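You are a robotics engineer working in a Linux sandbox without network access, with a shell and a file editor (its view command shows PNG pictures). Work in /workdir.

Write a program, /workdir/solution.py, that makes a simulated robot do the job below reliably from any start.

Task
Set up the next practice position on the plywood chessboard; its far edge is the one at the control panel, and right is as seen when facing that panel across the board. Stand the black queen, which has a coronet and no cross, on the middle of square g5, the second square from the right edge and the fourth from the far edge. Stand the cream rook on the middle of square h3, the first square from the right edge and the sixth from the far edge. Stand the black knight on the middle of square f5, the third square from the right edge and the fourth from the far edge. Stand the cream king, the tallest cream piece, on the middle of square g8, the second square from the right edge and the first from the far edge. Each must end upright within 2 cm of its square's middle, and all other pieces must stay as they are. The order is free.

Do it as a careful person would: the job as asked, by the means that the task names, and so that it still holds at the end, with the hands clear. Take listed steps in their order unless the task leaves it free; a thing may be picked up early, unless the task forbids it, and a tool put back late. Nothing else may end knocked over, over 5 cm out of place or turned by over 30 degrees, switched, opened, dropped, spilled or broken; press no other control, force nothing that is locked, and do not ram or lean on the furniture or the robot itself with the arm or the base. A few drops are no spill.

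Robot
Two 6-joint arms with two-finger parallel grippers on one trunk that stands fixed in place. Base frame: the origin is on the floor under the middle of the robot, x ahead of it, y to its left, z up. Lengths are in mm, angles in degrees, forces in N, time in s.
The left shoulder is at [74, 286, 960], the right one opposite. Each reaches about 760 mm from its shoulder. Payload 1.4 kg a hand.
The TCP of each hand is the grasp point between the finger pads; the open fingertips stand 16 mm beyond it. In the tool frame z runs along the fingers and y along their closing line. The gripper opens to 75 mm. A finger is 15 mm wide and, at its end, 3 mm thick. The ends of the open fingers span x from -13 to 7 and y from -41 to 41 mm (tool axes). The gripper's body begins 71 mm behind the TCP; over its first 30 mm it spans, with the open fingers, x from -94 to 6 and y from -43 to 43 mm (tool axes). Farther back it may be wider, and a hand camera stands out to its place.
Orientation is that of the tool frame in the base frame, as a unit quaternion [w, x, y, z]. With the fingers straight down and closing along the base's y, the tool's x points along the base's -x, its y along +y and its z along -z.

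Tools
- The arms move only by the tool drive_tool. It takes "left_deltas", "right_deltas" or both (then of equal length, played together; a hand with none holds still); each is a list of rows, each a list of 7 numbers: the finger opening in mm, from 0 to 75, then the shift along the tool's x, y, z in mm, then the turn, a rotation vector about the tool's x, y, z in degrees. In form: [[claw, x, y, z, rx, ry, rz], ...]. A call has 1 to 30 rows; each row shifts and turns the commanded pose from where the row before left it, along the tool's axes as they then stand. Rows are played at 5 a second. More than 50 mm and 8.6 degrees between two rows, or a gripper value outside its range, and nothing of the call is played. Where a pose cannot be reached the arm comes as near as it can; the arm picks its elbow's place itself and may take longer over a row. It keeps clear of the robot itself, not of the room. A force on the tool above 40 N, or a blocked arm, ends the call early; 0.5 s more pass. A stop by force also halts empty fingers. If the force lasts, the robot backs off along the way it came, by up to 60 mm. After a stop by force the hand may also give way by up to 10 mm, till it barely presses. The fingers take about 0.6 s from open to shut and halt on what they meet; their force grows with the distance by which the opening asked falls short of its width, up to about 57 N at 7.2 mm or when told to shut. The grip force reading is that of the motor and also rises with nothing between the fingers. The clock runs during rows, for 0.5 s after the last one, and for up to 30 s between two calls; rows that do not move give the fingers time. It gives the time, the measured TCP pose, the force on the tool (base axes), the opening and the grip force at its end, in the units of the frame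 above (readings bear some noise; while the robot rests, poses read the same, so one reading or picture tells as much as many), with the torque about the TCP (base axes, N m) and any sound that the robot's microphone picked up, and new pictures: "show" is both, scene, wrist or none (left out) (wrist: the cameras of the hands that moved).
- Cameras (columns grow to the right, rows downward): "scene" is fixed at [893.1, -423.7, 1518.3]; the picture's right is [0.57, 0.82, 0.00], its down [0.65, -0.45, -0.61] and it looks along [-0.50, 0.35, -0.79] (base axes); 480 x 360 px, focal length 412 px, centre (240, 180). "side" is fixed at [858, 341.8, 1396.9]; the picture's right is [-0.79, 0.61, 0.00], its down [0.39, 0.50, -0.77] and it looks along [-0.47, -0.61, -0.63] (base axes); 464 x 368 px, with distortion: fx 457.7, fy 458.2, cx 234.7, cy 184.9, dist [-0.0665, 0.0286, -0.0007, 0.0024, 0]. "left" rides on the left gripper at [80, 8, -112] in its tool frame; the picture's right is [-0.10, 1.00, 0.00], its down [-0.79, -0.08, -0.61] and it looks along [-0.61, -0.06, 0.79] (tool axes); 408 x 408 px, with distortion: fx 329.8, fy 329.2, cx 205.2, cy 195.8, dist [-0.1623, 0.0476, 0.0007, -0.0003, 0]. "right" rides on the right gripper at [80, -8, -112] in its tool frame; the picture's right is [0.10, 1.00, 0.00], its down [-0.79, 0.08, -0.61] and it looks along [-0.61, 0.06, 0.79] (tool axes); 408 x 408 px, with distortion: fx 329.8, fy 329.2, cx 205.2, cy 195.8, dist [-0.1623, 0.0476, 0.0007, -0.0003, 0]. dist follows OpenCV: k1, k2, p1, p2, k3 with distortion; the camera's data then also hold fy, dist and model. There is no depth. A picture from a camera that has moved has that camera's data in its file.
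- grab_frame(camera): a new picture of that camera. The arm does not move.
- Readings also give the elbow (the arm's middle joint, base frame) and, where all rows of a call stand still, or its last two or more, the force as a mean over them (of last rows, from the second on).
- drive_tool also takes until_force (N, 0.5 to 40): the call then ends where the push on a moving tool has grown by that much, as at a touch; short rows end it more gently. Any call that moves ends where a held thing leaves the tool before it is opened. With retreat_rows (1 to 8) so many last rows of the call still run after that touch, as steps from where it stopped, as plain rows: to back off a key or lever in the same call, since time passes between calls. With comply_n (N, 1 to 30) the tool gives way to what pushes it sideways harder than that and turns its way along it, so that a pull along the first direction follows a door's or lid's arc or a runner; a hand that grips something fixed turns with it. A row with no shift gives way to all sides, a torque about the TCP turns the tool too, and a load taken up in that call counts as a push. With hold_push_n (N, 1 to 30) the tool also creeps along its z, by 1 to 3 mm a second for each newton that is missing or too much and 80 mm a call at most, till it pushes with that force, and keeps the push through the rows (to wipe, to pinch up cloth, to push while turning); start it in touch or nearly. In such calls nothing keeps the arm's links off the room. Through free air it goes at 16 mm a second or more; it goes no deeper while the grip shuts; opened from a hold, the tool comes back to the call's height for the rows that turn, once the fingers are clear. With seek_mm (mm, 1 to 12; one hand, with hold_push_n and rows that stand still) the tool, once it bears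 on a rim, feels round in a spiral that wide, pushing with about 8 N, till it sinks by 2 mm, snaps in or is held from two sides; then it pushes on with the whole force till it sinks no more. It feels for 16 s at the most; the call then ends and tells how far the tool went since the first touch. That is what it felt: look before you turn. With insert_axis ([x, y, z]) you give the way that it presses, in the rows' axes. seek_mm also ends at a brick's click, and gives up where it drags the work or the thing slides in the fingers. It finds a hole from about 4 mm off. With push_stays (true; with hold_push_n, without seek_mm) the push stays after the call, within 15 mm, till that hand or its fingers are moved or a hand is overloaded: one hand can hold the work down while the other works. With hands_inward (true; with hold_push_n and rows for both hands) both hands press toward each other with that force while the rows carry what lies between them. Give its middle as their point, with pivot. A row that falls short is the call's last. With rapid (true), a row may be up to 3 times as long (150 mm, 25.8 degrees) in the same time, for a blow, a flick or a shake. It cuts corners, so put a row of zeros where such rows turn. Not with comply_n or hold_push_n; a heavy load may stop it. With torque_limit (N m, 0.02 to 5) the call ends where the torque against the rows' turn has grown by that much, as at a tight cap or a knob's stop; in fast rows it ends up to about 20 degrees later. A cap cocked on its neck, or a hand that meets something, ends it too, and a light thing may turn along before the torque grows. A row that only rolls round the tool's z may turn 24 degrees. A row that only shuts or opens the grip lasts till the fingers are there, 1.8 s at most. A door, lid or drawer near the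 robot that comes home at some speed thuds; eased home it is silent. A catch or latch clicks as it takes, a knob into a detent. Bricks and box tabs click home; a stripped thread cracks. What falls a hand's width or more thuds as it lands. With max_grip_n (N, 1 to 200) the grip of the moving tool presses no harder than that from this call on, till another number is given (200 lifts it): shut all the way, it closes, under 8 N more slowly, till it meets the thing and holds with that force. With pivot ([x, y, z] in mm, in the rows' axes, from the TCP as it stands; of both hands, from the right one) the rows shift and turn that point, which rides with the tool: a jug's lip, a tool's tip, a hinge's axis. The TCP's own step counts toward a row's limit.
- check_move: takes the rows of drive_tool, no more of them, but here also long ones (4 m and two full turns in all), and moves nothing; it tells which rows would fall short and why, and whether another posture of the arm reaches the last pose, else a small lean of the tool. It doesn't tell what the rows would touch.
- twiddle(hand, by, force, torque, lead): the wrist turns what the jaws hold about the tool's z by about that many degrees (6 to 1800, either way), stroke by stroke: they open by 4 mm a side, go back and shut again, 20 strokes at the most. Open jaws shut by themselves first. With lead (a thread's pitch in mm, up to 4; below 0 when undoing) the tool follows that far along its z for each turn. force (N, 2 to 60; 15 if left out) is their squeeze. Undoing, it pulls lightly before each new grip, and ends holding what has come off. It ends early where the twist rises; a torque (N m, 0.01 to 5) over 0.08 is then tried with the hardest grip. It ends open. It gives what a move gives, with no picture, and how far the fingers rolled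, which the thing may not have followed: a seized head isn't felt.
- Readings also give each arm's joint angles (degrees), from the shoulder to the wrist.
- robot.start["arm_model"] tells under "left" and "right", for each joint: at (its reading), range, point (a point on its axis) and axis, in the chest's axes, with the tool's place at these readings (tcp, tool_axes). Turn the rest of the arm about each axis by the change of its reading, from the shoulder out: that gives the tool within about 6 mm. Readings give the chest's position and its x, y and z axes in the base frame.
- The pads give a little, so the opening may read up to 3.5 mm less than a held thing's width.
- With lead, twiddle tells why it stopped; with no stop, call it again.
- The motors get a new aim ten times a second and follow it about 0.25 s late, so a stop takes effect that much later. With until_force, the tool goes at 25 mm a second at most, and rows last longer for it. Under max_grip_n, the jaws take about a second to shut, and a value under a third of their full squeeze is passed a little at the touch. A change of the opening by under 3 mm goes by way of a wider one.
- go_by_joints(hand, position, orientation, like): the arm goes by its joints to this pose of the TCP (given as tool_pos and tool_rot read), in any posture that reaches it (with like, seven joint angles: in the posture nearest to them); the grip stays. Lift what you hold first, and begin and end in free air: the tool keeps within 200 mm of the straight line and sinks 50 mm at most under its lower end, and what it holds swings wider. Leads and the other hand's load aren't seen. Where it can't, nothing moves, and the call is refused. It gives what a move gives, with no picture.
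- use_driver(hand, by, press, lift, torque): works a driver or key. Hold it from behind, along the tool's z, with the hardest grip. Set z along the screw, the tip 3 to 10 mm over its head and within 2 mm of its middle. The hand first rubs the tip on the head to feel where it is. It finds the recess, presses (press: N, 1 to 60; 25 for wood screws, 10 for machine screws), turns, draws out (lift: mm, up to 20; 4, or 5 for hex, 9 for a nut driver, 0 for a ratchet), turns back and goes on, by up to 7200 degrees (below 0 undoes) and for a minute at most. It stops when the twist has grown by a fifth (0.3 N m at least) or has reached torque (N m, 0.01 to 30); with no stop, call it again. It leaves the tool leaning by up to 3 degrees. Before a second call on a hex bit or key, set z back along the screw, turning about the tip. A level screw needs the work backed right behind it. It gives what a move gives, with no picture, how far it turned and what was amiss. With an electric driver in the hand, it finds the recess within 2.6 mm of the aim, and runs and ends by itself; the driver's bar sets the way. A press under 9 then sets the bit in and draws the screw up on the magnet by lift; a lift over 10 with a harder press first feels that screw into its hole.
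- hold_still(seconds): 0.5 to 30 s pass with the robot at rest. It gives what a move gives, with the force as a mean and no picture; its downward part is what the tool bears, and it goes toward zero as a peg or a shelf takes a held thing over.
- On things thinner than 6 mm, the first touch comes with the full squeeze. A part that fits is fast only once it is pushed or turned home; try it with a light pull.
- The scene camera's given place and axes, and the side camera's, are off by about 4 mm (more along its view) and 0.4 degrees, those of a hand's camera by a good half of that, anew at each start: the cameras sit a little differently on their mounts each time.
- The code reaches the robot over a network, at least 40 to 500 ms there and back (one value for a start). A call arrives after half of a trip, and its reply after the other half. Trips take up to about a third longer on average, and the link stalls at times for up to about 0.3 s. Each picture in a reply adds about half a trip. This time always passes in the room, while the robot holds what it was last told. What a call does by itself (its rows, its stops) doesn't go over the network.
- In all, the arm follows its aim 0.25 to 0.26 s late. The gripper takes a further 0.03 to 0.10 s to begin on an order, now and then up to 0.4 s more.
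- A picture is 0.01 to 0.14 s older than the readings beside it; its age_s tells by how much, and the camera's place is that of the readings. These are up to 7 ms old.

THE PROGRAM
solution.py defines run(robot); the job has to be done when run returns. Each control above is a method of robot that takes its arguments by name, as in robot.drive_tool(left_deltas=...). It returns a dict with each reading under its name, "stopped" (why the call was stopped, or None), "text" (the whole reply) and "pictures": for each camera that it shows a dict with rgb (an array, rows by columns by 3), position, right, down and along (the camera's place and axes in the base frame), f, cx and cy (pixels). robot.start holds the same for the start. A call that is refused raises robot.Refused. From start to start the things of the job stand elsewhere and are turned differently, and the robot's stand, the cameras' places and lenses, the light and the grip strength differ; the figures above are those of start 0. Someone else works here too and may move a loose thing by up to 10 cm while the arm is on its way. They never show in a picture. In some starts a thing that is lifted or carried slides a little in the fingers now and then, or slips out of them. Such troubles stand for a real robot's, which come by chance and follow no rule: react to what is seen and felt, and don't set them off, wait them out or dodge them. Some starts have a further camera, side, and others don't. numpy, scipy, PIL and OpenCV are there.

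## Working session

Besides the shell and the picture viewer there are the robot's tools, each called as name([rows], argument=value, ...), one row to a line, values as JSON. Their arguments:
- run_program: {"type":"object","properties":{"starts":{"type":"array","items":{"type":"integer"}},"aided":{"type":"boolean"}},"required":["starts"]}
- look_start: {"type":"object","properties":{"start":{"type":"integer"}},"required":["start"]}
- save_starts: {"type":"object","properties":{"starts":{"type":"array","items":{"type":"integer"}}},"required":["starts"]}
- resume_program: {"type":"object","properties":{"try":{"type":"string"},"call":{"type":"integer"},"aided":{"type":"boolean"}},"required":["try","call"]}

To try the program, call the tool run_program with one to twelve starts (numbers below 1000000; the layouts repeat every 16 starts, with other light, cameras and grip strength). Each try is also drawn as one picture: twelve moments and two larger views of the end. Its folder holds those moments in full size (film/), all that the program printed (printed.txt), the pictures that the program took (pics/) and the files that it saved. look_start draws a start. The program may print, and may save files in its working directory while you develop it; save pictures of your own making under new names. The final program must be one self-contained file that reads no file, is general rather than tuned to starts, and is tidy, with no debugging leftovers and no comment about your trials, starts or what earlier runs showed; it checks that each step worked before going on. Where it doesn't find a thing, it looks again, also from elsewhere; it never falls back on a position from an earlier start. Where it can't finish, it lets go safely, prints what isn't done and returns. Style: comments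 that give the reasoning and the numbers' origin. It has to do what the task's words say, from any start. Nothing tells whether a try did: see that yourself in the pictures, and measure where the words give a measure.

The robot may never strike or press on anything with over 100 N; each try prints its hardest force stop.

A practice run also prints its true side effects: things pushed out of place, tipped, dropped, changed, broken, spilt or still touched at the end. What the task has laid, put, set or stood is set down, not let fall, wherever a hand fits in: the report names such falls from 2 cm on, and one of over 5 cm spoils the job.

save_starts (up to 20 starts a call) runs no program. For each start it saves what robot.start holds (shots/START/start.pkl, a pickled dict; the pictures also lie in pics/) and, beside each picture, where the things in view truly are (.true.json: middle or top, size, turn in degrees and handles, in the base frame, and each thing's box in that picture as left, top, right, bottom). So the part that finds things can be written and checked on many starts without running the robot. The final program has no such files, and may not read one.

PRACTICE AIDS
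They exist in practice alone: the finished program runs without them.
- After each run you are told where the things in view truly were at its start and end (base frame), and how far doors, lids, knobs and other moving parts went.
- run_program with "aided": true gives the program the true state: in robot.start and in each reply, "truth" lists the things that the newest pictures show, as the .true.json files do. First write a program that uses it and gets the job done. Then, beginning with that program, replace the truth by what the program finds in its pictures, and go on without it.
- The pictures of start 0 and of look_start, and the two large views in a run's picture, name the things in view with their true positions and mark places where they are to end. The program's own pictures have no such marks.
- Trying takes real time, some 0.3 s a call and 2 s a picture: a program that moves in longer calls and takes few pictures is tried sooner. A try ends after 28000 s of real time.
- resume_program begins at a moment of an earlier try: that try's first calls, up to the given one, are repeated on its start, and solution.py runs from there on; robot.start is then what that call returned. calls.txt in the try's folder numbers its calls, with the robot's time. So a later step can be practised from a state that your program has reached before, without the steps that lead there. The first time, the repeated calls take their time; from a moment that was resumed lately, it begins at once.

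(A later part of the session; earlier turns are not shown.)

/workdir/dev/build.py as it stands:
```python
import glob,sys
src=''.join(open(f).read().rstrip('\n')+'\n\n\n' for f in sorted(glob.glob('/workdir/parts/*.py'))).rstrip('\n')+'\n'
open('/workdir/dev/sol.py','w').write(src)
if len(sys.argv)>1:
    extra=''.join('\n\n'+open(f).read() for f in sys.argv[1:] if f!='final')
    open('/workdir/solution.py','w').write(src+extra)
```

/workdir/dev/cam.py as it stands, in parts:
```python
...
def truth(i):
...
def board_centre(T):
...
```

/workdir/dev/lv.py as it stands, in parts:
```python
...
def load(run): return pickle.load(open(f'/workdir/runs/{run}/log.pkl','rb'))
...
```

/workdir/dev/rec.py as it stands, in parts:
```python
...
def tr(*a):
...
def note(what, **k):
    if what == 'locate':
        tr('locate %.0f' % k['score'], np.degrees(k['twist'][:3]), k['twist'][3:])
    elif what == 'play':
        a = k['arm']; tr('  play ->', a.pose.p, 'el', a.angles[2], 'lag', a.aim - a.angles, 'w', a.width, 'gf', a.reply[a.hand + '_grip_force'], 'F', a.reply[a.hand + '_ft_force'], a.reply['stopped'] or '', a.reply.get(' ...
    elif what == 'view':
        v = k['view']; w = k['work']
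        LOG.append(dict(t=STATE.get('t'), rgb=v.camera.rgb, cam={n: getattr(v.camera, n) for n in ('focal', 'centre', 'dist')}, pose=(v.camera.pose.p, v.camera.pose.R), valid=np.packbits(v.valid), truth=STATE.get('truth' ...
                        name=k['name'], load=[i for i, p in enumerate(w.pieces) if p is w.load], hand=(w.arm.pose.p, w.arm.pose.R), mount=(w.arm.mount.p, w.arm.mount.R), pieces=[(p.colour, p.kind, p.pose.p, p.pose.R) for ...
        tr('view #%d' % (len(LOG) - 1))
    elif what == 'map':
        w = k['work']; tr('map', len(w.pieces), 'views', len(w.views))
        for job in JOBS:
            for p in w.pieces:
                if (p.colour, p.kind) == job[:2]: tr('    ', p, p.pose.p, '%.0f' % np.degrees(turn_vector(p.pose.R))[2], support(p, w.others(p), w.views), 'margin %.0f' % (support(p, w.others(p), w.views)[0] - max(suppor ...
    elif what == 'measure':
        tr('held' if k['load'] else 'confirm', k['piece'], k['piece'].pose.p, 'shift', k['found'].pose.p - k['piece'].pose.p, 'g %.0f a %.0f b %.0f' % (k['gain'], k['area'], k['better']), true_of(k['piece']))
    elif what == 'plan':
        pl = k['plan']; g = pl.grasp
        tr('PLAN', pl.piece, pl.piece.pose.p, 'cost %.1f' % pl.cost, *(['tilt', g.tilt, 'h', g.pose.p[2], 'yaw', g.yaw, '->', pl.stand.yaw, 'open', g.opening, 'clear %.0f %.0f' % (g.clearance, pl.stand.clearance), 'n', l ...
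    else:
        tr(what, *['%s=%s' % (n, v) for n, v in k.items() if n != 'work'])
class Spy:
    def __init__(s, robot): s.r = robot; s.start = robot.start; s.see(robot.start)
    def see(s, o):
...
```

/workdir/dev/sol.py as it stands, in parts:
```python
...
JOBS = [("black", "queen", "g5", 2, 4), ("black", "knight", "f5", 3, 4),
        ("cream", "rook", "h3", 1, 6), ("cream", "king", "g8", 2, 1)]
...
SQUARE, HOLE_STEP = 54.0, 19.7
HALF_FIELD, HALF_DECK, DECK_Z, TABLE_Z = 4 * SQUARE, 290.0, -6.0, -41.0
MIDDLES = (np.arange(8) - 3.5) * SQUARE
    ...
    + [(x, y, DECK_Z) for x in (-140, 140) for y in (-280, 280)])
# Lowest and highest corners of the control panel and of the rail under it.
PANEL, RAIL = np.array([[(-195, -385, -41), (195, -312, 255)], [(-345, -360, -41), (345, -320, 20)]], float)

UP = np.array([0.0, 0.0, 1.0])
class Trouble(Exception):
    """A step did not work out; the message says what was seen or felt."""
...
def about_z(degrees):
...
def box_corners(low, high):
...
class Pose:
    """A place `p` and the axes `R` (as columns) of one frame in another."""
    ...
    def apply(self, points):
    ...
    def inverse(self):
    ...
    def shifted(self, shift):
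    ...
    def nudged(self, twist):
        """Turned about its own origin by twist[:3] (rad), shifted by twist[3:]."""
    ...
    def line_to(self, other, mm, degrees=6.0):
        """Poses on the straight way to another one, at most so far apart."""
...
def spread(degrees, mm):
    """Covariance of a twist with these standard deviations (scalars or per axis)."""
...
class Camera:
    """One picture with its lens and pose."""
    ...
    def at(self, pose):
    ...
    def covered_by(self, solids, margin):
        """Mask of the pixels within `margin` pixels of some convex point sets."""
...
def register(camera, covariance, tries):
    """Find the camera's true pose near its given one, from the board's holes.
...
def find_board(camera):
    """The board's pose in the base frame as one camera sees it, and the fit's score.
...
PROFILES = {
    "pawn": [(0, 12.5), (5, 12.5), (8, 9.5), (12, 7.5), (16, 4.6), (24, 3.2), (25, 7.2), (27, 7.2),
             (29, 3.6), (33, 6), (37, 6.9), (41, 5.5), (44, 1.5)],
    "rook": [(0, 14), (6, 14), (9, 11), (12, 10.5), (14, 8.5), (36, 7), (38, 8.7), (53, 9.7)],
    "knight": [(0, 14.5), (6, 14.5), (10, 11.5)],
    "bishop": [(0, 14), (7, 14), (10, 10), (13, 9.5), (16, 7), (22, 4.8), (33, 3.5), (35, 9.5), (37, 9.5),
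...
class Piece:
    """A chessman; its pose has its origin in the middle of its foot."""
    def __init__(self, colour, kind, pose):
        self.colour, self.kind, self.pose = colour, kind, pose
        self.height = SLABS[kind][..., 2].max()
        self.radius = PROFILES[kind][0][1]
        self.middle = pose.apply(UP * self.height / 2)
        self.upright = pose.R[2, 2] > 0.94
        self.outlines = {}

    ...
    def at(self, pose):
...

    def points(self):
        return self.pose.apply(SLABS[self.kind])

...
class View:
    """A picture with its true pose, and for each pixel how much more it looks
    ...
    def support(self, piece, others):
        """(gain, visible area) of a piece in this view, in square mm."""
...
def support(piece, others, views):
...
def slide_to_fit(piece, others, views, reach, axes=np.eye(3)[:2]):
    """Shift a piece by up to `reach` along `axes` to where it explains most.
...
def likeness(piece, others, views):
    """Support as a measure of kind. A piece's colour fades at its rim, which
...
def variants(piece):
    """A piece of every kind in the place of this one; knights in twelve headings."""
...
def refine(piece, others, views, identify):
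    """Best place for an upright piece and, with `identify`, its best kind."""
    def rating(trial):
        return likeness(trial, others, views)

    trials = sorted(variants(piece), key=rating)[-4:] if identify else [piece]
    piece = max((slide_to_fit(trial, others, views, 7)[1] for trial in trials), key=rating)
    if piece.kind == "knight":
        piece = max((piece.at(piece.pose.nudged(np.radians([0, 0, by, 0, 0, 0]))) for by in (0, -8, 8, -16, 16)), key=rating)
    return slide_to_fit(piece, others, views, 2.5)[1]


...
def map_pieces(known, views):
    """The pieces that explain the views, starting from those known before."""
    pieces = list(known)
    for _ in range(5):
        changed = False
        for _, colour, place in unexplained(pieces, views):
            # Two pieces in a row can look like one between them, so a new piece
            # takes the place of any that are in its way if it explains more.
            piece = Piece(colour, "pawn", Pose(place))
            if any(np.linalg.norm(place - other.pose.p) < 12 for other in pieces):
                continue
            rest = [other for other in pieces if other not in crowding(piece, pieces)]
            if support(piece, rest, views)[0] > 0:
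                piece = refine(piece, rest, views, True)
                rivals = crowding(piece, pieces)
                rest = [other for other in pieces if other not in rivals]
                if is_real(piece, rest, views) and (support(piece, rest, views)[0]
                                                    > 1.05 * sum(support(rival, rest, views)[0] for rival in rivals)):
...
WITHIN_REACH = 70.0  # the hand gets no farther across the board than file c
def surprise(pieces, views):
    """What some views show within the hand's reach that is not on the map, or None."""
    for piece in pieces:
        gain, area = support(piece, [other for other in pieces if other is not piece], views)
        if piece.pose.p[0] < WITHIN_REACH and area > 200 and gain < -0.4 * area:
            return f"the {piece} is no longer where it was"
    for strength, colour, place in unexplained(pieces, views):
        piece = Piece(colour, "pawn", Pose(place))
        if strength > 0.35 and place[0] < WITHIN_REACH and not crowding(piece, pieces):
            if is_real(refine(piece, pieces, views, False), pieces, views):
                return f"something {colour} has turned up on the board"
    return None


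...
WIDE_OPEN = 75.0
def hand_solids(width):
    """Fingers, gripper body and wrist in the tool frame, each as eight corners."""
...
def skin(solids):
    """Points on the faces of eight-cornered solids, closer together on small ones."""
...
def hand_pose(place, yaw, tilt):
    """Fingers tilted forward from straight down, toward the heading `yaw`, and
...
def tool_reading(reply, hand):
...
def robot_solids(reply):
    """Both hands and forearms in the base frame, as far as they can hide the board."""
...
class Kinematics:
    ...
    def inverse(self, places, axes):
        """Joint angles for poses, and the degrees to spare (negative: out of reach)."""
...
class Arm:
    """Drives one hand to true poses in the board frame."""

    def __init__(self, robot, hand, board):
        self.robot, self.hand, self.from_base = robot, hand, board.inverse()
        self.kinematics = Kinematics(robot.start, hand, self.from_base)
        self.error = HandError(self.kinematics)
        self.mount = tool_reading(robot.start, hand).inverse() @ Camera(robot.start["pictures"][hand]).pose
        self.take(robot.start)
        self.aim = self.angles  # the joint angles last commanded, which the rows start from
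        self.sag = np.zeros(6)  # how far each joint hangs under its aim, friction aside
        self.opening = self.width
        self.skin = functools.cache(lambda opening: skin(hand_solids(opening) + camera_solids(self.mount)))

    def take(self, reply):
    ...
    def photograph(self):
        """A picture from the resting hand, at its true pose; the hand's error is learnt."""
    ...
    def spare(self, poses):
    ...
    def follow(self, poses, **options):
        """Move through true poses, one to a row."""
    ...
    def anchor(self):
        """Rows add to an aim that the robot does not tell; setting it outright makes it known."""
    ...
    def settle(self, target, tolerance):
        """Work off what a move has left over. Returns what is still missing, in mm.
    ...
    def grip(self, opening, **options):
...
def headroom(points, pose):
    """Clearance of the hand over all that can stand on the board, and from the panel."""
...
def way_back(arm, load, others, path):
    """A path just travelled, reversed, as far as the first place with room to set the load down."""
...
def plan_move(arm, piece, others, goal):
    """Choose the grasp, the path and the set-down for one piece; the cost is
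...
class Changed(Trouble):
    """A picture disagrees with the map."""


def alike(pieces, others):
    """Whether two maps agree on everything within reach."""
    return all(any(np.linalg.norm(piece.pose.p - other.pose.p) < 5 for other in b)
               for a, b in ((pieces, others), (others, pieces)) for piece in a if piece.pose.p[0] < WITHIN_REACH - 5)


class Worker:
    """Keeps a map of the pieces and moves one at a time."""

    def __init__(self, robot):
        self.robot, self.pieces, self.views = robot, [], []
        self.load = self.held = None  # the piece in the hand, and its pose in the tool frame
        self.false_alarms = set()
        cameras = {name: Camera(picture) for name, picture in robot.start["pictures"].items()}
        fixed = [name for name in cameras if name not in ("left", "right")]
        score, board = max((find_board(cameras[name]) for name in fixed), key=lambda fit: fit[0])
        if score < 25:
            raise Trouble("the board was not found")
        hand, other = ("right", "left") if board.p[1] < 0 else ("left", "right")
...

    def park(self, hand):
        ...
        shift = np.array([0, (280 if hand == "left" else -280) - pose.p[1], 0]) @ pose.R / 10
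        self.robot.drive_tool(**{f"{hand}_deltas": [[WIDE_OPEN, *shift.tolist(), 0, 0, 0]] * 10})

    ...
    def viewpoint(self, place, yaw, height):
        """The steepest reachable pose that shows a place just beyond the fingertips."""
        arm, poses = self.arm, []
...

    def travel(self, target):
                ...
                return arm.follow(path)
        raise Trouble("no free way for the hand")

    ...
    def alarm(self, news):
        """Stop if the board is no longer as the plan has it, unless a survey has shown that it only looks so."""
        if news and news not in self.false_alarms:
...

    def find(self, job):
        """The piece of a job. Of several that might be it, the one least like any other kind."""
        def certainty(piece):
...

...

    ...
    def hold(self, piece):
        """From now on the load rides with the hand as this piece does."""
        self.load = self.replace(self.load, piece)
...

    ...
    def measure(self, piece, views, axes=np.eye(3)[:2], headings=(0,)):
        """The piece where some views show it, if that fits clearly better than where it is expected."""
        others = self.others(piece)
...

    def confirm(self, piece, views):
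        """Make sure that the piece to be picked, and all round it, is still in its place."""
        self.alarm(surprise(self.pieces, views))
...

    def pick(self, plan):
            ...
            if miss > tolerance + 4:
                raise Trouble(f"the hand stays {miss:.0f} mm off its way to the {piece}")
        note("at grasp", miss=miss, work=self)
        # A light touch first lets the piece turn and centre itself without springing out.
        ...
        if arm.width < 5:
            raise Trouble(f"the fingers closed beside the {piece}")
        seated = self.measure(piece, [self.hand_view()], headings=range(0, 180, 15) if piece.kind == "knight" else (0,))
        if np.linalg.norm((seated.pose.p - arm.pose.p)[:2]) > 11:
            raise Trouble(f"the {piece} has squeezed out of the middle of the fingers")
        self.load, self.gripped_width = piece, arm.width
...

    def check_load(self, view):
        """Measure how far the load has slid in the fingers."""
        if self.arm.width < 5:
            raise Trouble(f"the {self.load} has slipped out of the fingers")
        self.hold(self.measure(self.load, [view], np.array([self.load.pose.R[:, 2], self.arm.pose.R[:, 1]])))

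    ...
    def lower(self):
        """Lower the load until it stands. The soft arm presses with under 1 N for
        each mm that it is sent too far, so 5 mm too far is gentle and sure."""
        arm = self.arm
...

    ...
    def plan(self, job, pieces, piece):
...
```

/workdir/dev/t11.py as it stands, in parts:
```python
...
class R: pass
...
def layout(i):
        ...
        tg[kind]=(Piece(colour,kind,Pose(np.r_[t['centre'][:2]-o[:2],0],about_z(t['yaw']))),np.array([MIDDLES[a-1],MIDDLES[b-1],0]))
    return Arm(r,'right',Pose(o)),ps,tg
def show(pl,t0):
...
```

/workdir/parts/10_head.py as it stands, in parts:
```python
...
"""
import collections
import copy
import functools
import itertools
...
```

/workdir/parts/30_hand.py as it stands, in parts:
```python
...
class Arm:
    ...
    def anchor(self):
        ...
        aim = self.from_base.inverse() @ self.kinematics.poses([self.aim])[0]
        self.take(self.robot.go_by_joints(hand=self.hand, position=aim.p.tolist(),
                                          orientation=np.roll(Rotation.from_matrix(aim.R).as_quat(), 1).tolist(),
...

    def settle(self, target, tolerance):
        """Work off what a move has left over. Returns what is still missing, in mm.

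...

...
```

```bash
cd /workdir && export OMP_NUM_THREADS=1 && cat > dev/t23.py <<'E'
import sys; sys.path.insert(0,'/workdir/dev')
from t11 import *
np.set_printoptions(precision=0,suppress=True,linewidth=200)
for i in range(int(sys.argv[1]),56,2):
    st=pickle.load(open(f'shots/{i}/start.pkl','rb')); o=cam.board_centre(cam.truth(i)); out=[]
    for n,pic in st['pictures'].items():
        if n in('left','right') and i>12: continue
        s,b=find_board(Camera(pic)); out.append(f'{n} {s:.0f} {b.p-o if b else ""}')
    print(i,' | '.join(out),flush=True)
E
(python3 dev/t23.py 0 > v/a.txt & python3 dev/t23.py 1 > v/b.txt; wait); sort -n v/a.txt v/b.txt | head -13;  sort -n v/a.txt v/b.txt | awk '{printf "%s ", $3}'; echo;  sort -n v/a.txt v/b.txt | grep -o 'side [0-9-]*' | tr '\n' ' '
```

```text
0 scene 92 [ 5. -1. -6.] | right 1 [-408. -642.  -43.] | left 0 [-470.  584.  -23.] | side 64 [ 1. -2. -3.]
1 scene 98 [-1. -2.  1.] | right -inf [-318.  475.  -31.] | left -inf [-806.  363.  133.] | side 31 [-2.  2. -5.]
2 scene 62 [-2.  2.  6.] | right -inf [-509. -630.   -7.] | left -inf [-178.  777.    5.] | side 69 [2. 4. 2.]
3 scene 78 [-1. -1.  2.] | right -inf [332. 765.  13.] | left -inf [-486. -682.    1.] | side 56 [-3. -3.  1.]
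4 scene 103 [-1. -5.  1.] | right 0 [-440.  440.  -31.] | left -inf [ 101. -444.   13.] | side 85 [1. 0. 1.]
5 scene 73 [ 2.  1. -5.] | right -inf [-497.  484.  -15.] | left -inf [-107. -697.    5.] | side 72 [-1.  2. -1.]
6 scene 56 [ 0.  3. -1.] | right 1 [-430. -609.   13.] | left -inf [ -41. -611.   21.] | side 85 [-1.  3. -2.]
7 scene 90 [ 7. -5. -3.] | right 29 [-11.  22.  -9.] | left 1 [ 355. -669.   18.] | side 68 [ 1. -4. -5.]
8 scene 72 [ -1.  -5. -10.] | right -inf [-482.  663. -191.] | left -inf [-322.  775.   57.] | side 58 [-5. -5.  5.]
9 scene 58 [-9. -1. -3.] | right 0 [ 23. 600.  20.] | left -inf [ -36. -672.  -67.] | side 89 [-4. -2. -2.]
10 scene 52 [5. 5. 0.] | right -inf [-415. -643.    1.] | left 0 [-506. -414. -160.] | side -inf [-530.  640.   -7.]
11 scene 93 [ 8. -7.  1.] | right -inf [-567. -660.    9.] | left -inf [  -9. -672.   17.] | side 77 [-1. -4. -2.]
12 scene 108 [-1.  2. -2.] | right 1 [-398. -594.  -12.] | left -inf [-817.  401.   13.] | side 63 [-2. -4.  2.]
92 98 62 78 103 73 56 90 72 58 52 93 108 99 91 78 65 60 53 77 65 49 93 62 77 60 66 79 125 76 82 67 63 107 72 50 72 69 55 65 76 80 80 108 44 61 57 74 70 70 63 84 61 44 65 115 
side 64 side 31 side 69 side 56 side 85 side 72 side 85 side 68 side 58 side 89 side - side 77 side 63 side 56 side 101 side 35 side 76 side 37 side 73 side 74 side 94 side 86 side 83 side 60 side 61 side 93 side 39 side 83 side 51 side 67 side 57 side 80 side 39 side 71 side 77 side 70 side 74 side 101 side 48 side 100 side 59 side 56 side 60 side 69 side 61 side 49 side 39 side 37 side 92 side 52 side 93 side 60 side 37 side 63 side 75 side 58 
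```

```bash
cd /workdir && cp -r parts v/parts_017 && cat > parts/50_work.py <<'E'
# ---------------------------------------------------------------- the work

GRIP_FORCE = 25.0  # N; a piece weighs well under 1 N, and a harder squeeze can pop a round one out
EMPTY = 5.0  # a narrower grip holds nothing; the thinnest neck is 8 mm
IN_PLACE = 12.0  # of the 20 mm allowed; the rest covers the measurement
ROUNDS = 14  # four moves, a last check, and room to repeat each twice
# Place to look at, heading and height of the hand, from as many sides as the arm
# reaches. From the higher ones a tall piece on rank 8 has the deck behind its top.
LOOKS = [((-160, -150), 0, 180), ((-130, -170), -40, 135), ((-30, -170), -30, 135), ((-30, -170), -30, 200),
         ((-30, -170), 30, 200), ((-40, -100), -20, 135), ((-30, -40), 40, 135), ((-120, 60), 60, 135),
         ((-130, 90), 25, 135), ((-140, 80), -15, 135), ((-30, 60), 20, 135)]
REST = hand_pose((-260, -40, 160), 10, 35)  # over the right edge, well within reach and above everything


def goal_of(job):
    return np.array([MIDDLES[job[3] - 1], MIDDLES[job[4] - 1], 0.0])


class Changed(Trouble):
    """A picture disagrees with the map."""


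def alike(pieces, others):
    """Whether two maps agree on everything within reach."""
    return all(any(np.linalg.norm(piece.pose.p - other.pose.p) < 5 for other in b)
               for a, b in ((pieces, others), (others, pieces)) for piece in a if piece.pose.p[0] < WITHIN_REACH - 5)


def part_hands(robot, reply, apart):
    """Slide both hands sideways, to `apart` mm from the robot's middle. Returns the reply."""
    rows = {}
    for hand, side in (("left", 1), ("right", -1)):
        pose = tool_reading(reply, hand)
        shift = np.array([0, side * apart - pose.p[1], 0]) @ pose.R / 10
        rows[f"{hand}_deltas"] = [[WIDE_OPEN, *shift.tolist(), 0, 0, 0]] * 10
    return robot.drive_tool(**rows)


class Worker:
    """Keeps a map of the pieces and moves one at a time."""

    def __init__(self, robot):
        self.robot, self.pieces, self.views = robot, [], []
        self.load = self.held = None  # the piece in the hand, and its pose in the tool frame
        self.trail = []  # the poses through which it has been carried
        self.false_alarms = set()
        reply = robot.start
        # In front of its own shoulder a hand is out of the other's way; farther out it hides less.
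        for apart in (280, 360, 440):
            reply = part_hands(robot, reply, apart)
            cameras = {name: Camera(robot.grab_frame(camera=name)["pictures"][name])
                       for name in robot.start["pictures"] if name not in ("left", "right")}
            score, board = max((find_board(camera) for camera in cameras.values()), key=lambda fit: fit[0])
            if score > BOARD_SEEN:
                break
        else:
            raise Trouble("the board was not found")
        self.arm = Arm(robot, "right" if board.p[1] < 0 else "left", board, reply)
        self.fixed = {}
        for name, camera in cameras.items():
            camera = camera.at(board.inverse() @ camera.pose)
            score, twist, _ = register(camera, spread(0.6, 8), 9000)  # the stated errors and the board's
            if score > BOARD_SEEN:
                self.fixed[name] = camera.pose.nudged(twist)

    # ------------------------------------------------------------ looking

    def hand_view(self):
        arm = self.arm
        camera = arm.photograph()
        self.follow_load()
        # The margin covers the camera's mounting error of 2 to 3 mm.
        fingers = camera.covered_by([arm.pose.apply(solid) for solid in hand_solids(arm.width)[:-2]], 8)
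        view = View(camera, fingers, self.pieces)
        note("view", view=view, work=self, name="hand")
        return view

    def fixed_views(self):
        views = []
        for name, pose in self.fixed.items():
            camera = Camera(self.robot.grab_frame(camera=name)["pictures"][name]).at(pose)
            solids = [self.arm.from_base.apply(solid) for solid in robot_solids(self.arm.reply)]
            views.append(View(camera, camera.covered_by(solids + [box_corners(*PANEL)], 6), self.pieces))
            note("view", view=views[-1], work=self, name=name)
        return views

    def viewpoint(self, place, yaw, height):
        """The steepest reachable pose that shows a place just beyond the fingertips."""
        arm, poses = self.arm, []
        for tilt in range(8, 50, 3):
            camera = hand_pose(UP * height, yaw, tilt) @ arm.mount
            ray = camera.R @ (0, -0.2, 1)
            seen = camera.p + ray * (25 - camera.p[2]) / ray[2]  # at half the height of a piece
            poses.append(hand_pose(np.r_[place - seen[:2], height], yaw, tilt))
        return next((pose for pose, spare in zip(poses, arm.spare(poses))
                     if spare > 2 and headroom(arm.skin(WIDE_OPEN), pose) > 20), None)

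    def travel(self, target):
        """Move the empty hand above everything; by way of its rest if the straight way fails."""
        arm = self.arm
        points = arm.skin(round(max(arm.opening, arm.width)))
        least = min(15, headroom(points, arm.pose) - 2)
        for via in ([], [REST]):
            stops = [arm.pose, *via, target]
            path = [pose for a, b in zip(stops, stops[1:]) for pose in a.line_to(b, 28)]
            if arm.spare(path).min() > -4 and min(headroom(points, pose) for pose in path) > least:
                return arm.follow(path)
        raise Trouble("no free way for the hand")

    def survey(self):
        """Map the pieces from all round. If one of the four is missing, or one was
        moved between the pictures, do it again from somewhat different places."""
        self.arm.opening = WIDE_OPEN
        for turned, raised in ((0, 0), (10, 25), (-10, 50)):
            views = []
            for place, yaw, height in LOOKS:
                pose = self.viewpoint(place, yaw + turned, height + raised)
                if pose:
                    self.travel(pose)
                    if not views:
                        self.arm.anchor()
                    view = self.hand_view()
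                    views += [view] if self.arm.sure else []
            self.views = views + self.fixed_views()
            self.pieces = map_pieces(self.pieces, self.views)
            note("map", work=self)
            moved = any(surprise(self.pieces, self.views[i:i + 3]) for i in range(len(self.views) - 2))
            note("windows", found=[(i, f) for i in range(len(self.views) - 2) for f in [surprise(self.pieces, self.views[i:i + 3])] if f] if moved else [])
            if not moved and all(self.find(job) for job in JOBS):
                break

    def alarm(self, news):
        """Stop if the board is no longer as the plan has it, unless a survey has shown that it only looks so."""
        if news and news not in self.false_alarms:
            raise Changed(news)

    def find(self, job):
        """The piece of a job. Of several that might be it, the one least like any other kind."""
        def certainty(piece):
            others = self.others(piece)
            rivals = [rival for rival in variants(piece) if rival.kind != piece.kind]
            return likeness(piece, others, self.views) - max(likeness(rival, others, self.views) for rival in rivals)

        found = [piece for piece in self.pieces if (piece.colour, piece.kind) == job[:2] and piece.pose.p[0] < WITHIN_REACH]
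        return max(found, key=certainty) if len(found) > 1 else next(iter(found), None)

    def others(self, piece):
        return [other for other in self.pieces if other is not piece]

    def replace(self, old, new):
        self.pieces = self.others(old) + [new]
        return new

    def done(self, job):
        piece = self.find(job)
        return bool(piece) and np.linalg.norm(piece.pose.p - goal_of(job)) < IN_PLACE

    # ------------------------------------------------------------ moving a piece

    def hold(self, piece):
        """From now on the load rides with the hand as this piece does."""
        self.load = self.replace(self.load, piece)
        self.held = self.arm.pose.inverse() @ piece.pose

    def follow_load(self):
        if self.load:
            self.hold(self.load.at(self.arm.pose @ self.held))

    def measure(self, piece, views, axes=np.eye(3)[:2], headings=(0,)):
        """The piece where some views show it, if that fits clearly better than where it is expected."""
        others = self.others(piece)
        gain, area = support(piece, others, views)
        trials = [piece.at(piece.pose.nudged(np.radians([0, 0, by, 0, 0, 0]))) for by in headings]
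        found = max((slide_to_fit(trial, others, views, 20, axes) for trial in trials), key=lambda fit: fit[0])[1]
        found = slide_to_fit(found, others, views, 3, axes)[1]
        better = support(found, others, views)[0] - gain
        note("measure", piece=piece, found=found, gain=gain, area=area, better=better, load=piece is self.load)
        return found if better > 40 + 0.08 * area else piece

    def confirm(self, piece, views):
        """Make sure that the piece to be picked, and all round it, is still in its place."""
        self.alarm(surprise(self.pieces, views))
        gain, area = support(piece, self.others(piece), views)
        moved = np.linalg.norm(self.measure(piece, views).pose.p - piece.pose.p) > 5
        if area > 300 and (moved or gain < 0):
            self.alarm(f"the {piece} is no longer where it was")

    def pick(self, plan):
        arm, grasp, piece = self.arm, plan.grasp, plan.piece
        arm.opening = grasp.opening
        self.travel(grasp.hover)
        self.confirm(piece, [self.hand_view()] + self.fixed_views())
        # Look again just before the fingertips pass the piece's top, half way on, and at the end.
        rise = grasp.hover.p - grasp.pose.p
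        share = min(1.0, (piece.height + 22 - grasp.pose.p[2]) / rise[2])
        for part, tolerance in ((share, 6), (share / 2, 6), (0, 3)):
            stop = grasp.pose.shifted(part * rise)
            arm.follow(arm.pose.line_to(stop, 9))
            self.confirm(piece, [self.hand_view()])
            miss = arm.settle(stop, tolerance)
            if miss > tolerance + 4:
                raise Trouble(f"the hand stays {miss:.0f} mm off its way to the {piece}")
        note("at grasp", miss=miss, work=self)
        # A light touch first lets the piece turn and centre itself without springing out.
        arm.grip(0, max_grip_n=8)
        arm.grip(0, max_grip_n=GRIP_FORCE)
        note("gripped", work=self)
        if arm.width < EMPTY:
            raise Trouble(f"the fingers closed beside the {piece}")
        seated = self.measure(piece, [self.hand_view()], headings=range(0, 180, 15) if piece.kind == "knight" else (0,))
        if np.linalg.norm((seated.pose.p - arm.pose.p)[:2]) > 11:
            raise Trouble(f"the {piece} has squeezed out of the middle of the fingers")
        self.load, self.trail = piece, []
        self.hold(seated)

    def check_load(self, view):
        """Measure how far the load has slid in the fingers."""
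        if self.arm.width < EMPTY:
            raise Trouble(f"the {self.load} has slipped out of the fingers")
        self.hold(self.measure(self.load, [view], np.array([self.load.pose.R[:, 2], self.arm.pose.R[:, 1]])))

    def move_load(self, path):
        """Follow a path with the load; if that has slid down, the hand goes so much higher."""
        slid = np.clip(self.arm.pose.p[2] - self.load.pose.p[2] - self.plan.grasp.pose.p[2], 0, 15)
        path = [pose.shifted(UP * slid) for pose in path]
        self.arm.follow(self.arm.pose.line_to(path[0], 8) + path[1:])
        if path[-1].p[2] - self.arm.pose.p[2] > 6:
            self.arm.settle(path[-1], 5)

    def carry(self, plan):
        """Lift the load and carry it in legs of about 50 mm, with a look at it and the board after each."""
        ends = [0, *np.linspace(1, len(plan.path), len(plan.path) // 7 + 2).round().astype(int)]
        for begin, end in zip(ends, ends[1:]):
            self.move_load(plan.path[begin:end])
            self.trail = plan.path[:end]
            views = [self.hand_view()] + self.fixed_views()
            self.check_load(views[0])
            self.alarm(surprise(self.pieces, views))

    def lower(self):
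        """Lower the load until it stands. The soft arm presses with under 1 N for
        each mm that it is sent too far, so 4 mm too far is gentle and sure."""
        arm = self.arm
        for _ in range(3):
            self.follow_load()
            arm.follow(arm.pose.line_to(arm.pose.shifted(-UP * (self.load.pose.p[2] + 4)), 4))
            view = self.hand_view()
            self.check_load(view)
            if self.load.pose.p[2] < 2.5:
                break
        self.hold(self.measure(self.load, [view]))

    def put(self, plan):
        """Stand the load on its goal; lift it and try again if it lands over 7 mm off."""
        arm, stand = self.arm, plan.stand
        for _ in range(3):
            self.follow_load()
            above = Pose(plan.goal + UP * max(self.load.pose.p[2], 10) - stand.pose.R @ self.held.p, stand.pose.R)
            arm.follow(arm.pose.line_to(above, 5))
            self.lower()
            if np.linalg.norm((self.load.pose.p - plan.goal)[:2]) < 7:
                break
        self.release(stand.opening)
        arm.follow(arm.pose.line_to(stand.hover, 10))

    def release(self, opening):
        if self.load:
            heading = np.degrees(np.arctan2(self.load.pose.R[1, 0], self.load.pose.R[0, 0]))
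            self.replace(self.load, self.load.at(Pose(self.load.pose.p, about_z(heading))).standing())
        self.load = None
        self.arm.grip(opening)

    # ------------------------------------------------------------ after trouble

    def set_down(self):
        """Stand a piece that is still held on the last place passed that has room."""
        self.follow_load()
        if self.load and self.trail and self.arm.width >= EMPTY:
            self.move_load(way_back(self.arm, self.load, self.others(self.load), self.trail))
            self.lower()

    def let_go(self):
        if self.arm.opening == 0:
            self.release(max(self.plan.grasp.opening, round(self.arm.width) + 12))

    def rise(self):
        """Take the hand straight up; far out it has to tilt to stay within reach."""
        arm = self.arm
        lift = 22 - headroom(arm.skin(round(arm.opening)), arm.pose)
        if lift > 7:
            tops = [arm.pose.nudged(np.r_[-arm.pose.R[:, 1] * np.radians(by), UP * (lift + 2.5 * by)])
                    for by in range(0, 25, 3)]
            arm.follow(arm.pose.line_to(tops[np.minimum(arm.spare(tops), 0).argmax()], 10))

    def attempt(self, step):
        """Run a step. Returns its trouble, which is printed, or None."""
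        try:
            step()
        except (Trouble, self.robot.Refused) as trouble:
            print(f"Trouble: {trouble}")
            note("TROUBLE", why=trouble)
            return trouble

    # ------------------------------------------------------------ the whole job

    def choose(self, jobs):
        """The next move. A piece set down can hinder its neighbour, so the jobs are
        planned in pairs, both ways round; what has no way yet waits for the rest."""
        def outlook(first, then):
            if then is None:
                return first.cost
            moved = first.piece.at(Pose(first.goal, about_z(first.stand.yaw - first.grasp.yaw) @ first.piece.pose.R))
            others = [other for other in self.others(first.piece) if other is not then.piece] + [moved]
            return first.cost + min(plan_move(self.arm, then.piece, others, then.goal).cost, 1000)

        for pair in (jobs[:2], jobs[2:]):
            plans = [plan_move(self.arm, piece, self.others(piece), goal_of(job)) for job in pair for piece in [self.find(job)]]
            orders = [(first, then) for first, then in itertools.permutations((plans + [None])[:2]) if first and first.grasp]
            if orders:
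                return min(orders, key=lambda order: outlook(*order))[0] if len(orders) > 1 else orders[0][0]
        raise Trouble("no clear way for the hand to move " + " or ".join(f"the {job[0]} {job[1]}" for job in jobs))

    def move_next(self):
        jobs = [job for job in JOBS if self.find(job) and not self.done(job)]
        self.plan = self.choose(jobs)
        note("plan", plan=self.plan)
        self.pick(self.plan)
        self.carry(self.plan)
        self.put(self.plan)
        self.false_alarms.clear()

    def work(self):
        """Survey and move in turn, so that every move is checked by the next survey."""
        trouble = None
        for left in range(ROUNDS, -1, -1):
            expected = self.pieces
            if self.attempt(self.survey):
                self.attempt(self.rise)
                continue
            if isinstance(trouble, Changed) and alike(expected, self.pieces):
                self.false_alarms.add(str(trouble))
            if not left or all(self.done(job) or not self.find(job) for job in JOBS):
                break
            trouble = self.attempt(self.move_next)
            if trouble:
                for step in (self.set_down, self.let_go, self.rise):
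                    self.attempt(step)
        self.attempt(lambda: self.travel(REST))


def run(robot):
    try:
        worker = Worker(robot)
    except (Trouble, robot.Refused) as trouble:
        print(f"Nothing is done: {trouble}.")
        return
    worker.work()
    for job in JOBS:
        colour, kind, square = job[:3]
        piece = worker.find(job)
        if worker.done(job):
            print(f"The {colour} {kind} stands on {square}, {np.linalg.norm(piece.pose.p - goal_of(job)):.0f} mm from its middle.")
        else:
            print(f"Not done: the {colour} {kind} " + (f"is not on {square}." if piece else "was not found standing within reach."))
E
python3 - <<'E'
p='/workdir/parts/10_head.py'; s=open(p).read()
s=s.replace('''# Lowest and highest corners of the control panel and of the rail under it.
PANEL, RAIL = np.array([[(-195, -385, -41), (195, -312, 255)], [(-345, -360, -41), (345, -320, 20)]], float)
''','''PANEL = np.array([(-195, -385, -41), (195, -312, 255)], float)  # the control panel's lowest and highest corner
BOARD_SEEN = 25  # holes that a fixed camera must match; a wrong fit matches under 10
''').replace('HALF_FIELD, HALF_DECK, DECK_Z, TABLE_Z = 4 * SQUARE, 290.0, -6.0, -41.0','HALF_FIELD, HALF_DECK, DECK_Z = 4 * SQUARE, 290.0, -6.0')
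open(p,'w').write(s)
p='/workdir/parts/20_pieces.py'; s=open(p).read()
s=s.replace('''        self.upright = pose.R[2, 2] > 0.94
''','').replace('''    def points(self):
''','''    def standing(self):
        """On the playing surface or, beside that, on the deck."""
        place = self.pose.p[:2]
        return self.at(Pose(np.r_[place, DECK_Z if np.abs(place).max() > HALF_FIELD else 0], self.pose.R))

    def points(self):
''').replace("    return slide_to_fit(piece, others, views, 2.5)[1]","    return slide_to_fit(piece.standing(), others, views, 2.5)[1]").replace('''            piece = Piece(colour, "pawn", Pose(place))
            if any(''','''            piece = Piece(colour, "pawn", Pose(place)).standing()
            if any(''')
open(p,'w').write(s)
p='/workdir/parts/30_hand.py'; s=open(p).read()
s=s.replace("def __init__(self, robot, hand, board):","def __init__(self, robot, hand, board, reply):").replace("        self.take(robot.start)\n","        self.take(reply)\n")
open(p,'w').write(s)
p='/workdir/dev/rec.py'; s=open(p).read()
s=s.replace("s.r = robot; s.start","s.r = robot; s.Refused = robot.Refused; s.start")
s=s.replace("'margin %.0f' % (support(p, w.others(p), w.views)[0] - max(support(Piece(p.colour, n, p.pose), w.others(p), w.views)[0] for n in PROFILES if n != p.kind))","'margin %.0f' % (likeness(p, w.others(p), w.views) - max(likeness(Piece(p.colour, n, p.pose), w.others(p), w.views) for n in PROFILES if n != p.kind))")
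s=s.replace("    elif what == 'play':","    elif what == 'swing':\n        if k['by'] > 2: tr('swing', k['by'])\n    elif what == 'play':")
open(p,'w').write(s)
E
sed -i "s/Arm(r,'right',Pose(o))/Arm(r,'right',Pose(o),st)/" dev/t11.py; grep -n "TABLE_Z\|RAIL\|upright" parts/*; python3 dev/build.py dev/rec.py; python3 -m pyflakes dev/sol.py 2>/dev/null | grep -v "'note'"
```

```text
parts/20_pieces.py:229:    """Best place for an upright piece and, with `identify`, its best kind."""
parts/40_plan.py:209:    infinite if there is no way. The piece stays upright only if the hand keeps
```

```bash
cd /workdir && python3 - <<'E'
p='/workdir/parts/30_hand.py'; s=open(p).read()
old=s[s.index('        self.take(self.robot.go_by_joints'):s.index('    def settle(')]
new='''        quaternion = np.roll(Rotation.from_matrix(aim.R).as_quat(), 1).tolist()
        with contextlib.suppress(self.robot.Refused):  # then nothing has moved, and the old aim serves
            self.take(self.robot.go_by_joints(hand=self.hand, position=aim.p.tolist(), orientation=quaternion,
                                              like=self.reply[f"{self.hand}_joint angles"]))

'''
s=s.replace(old,new); open(p,'w').write(s)
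p='/workdir/parts/10_head.py'; s=open(p).read()
s=s.replace("import collections\n","import collections\nimport contextlib\n"); open(p,'w').write(s)
E
python3 dev/build.py dev/rec.py
```

```text
(no output)
```

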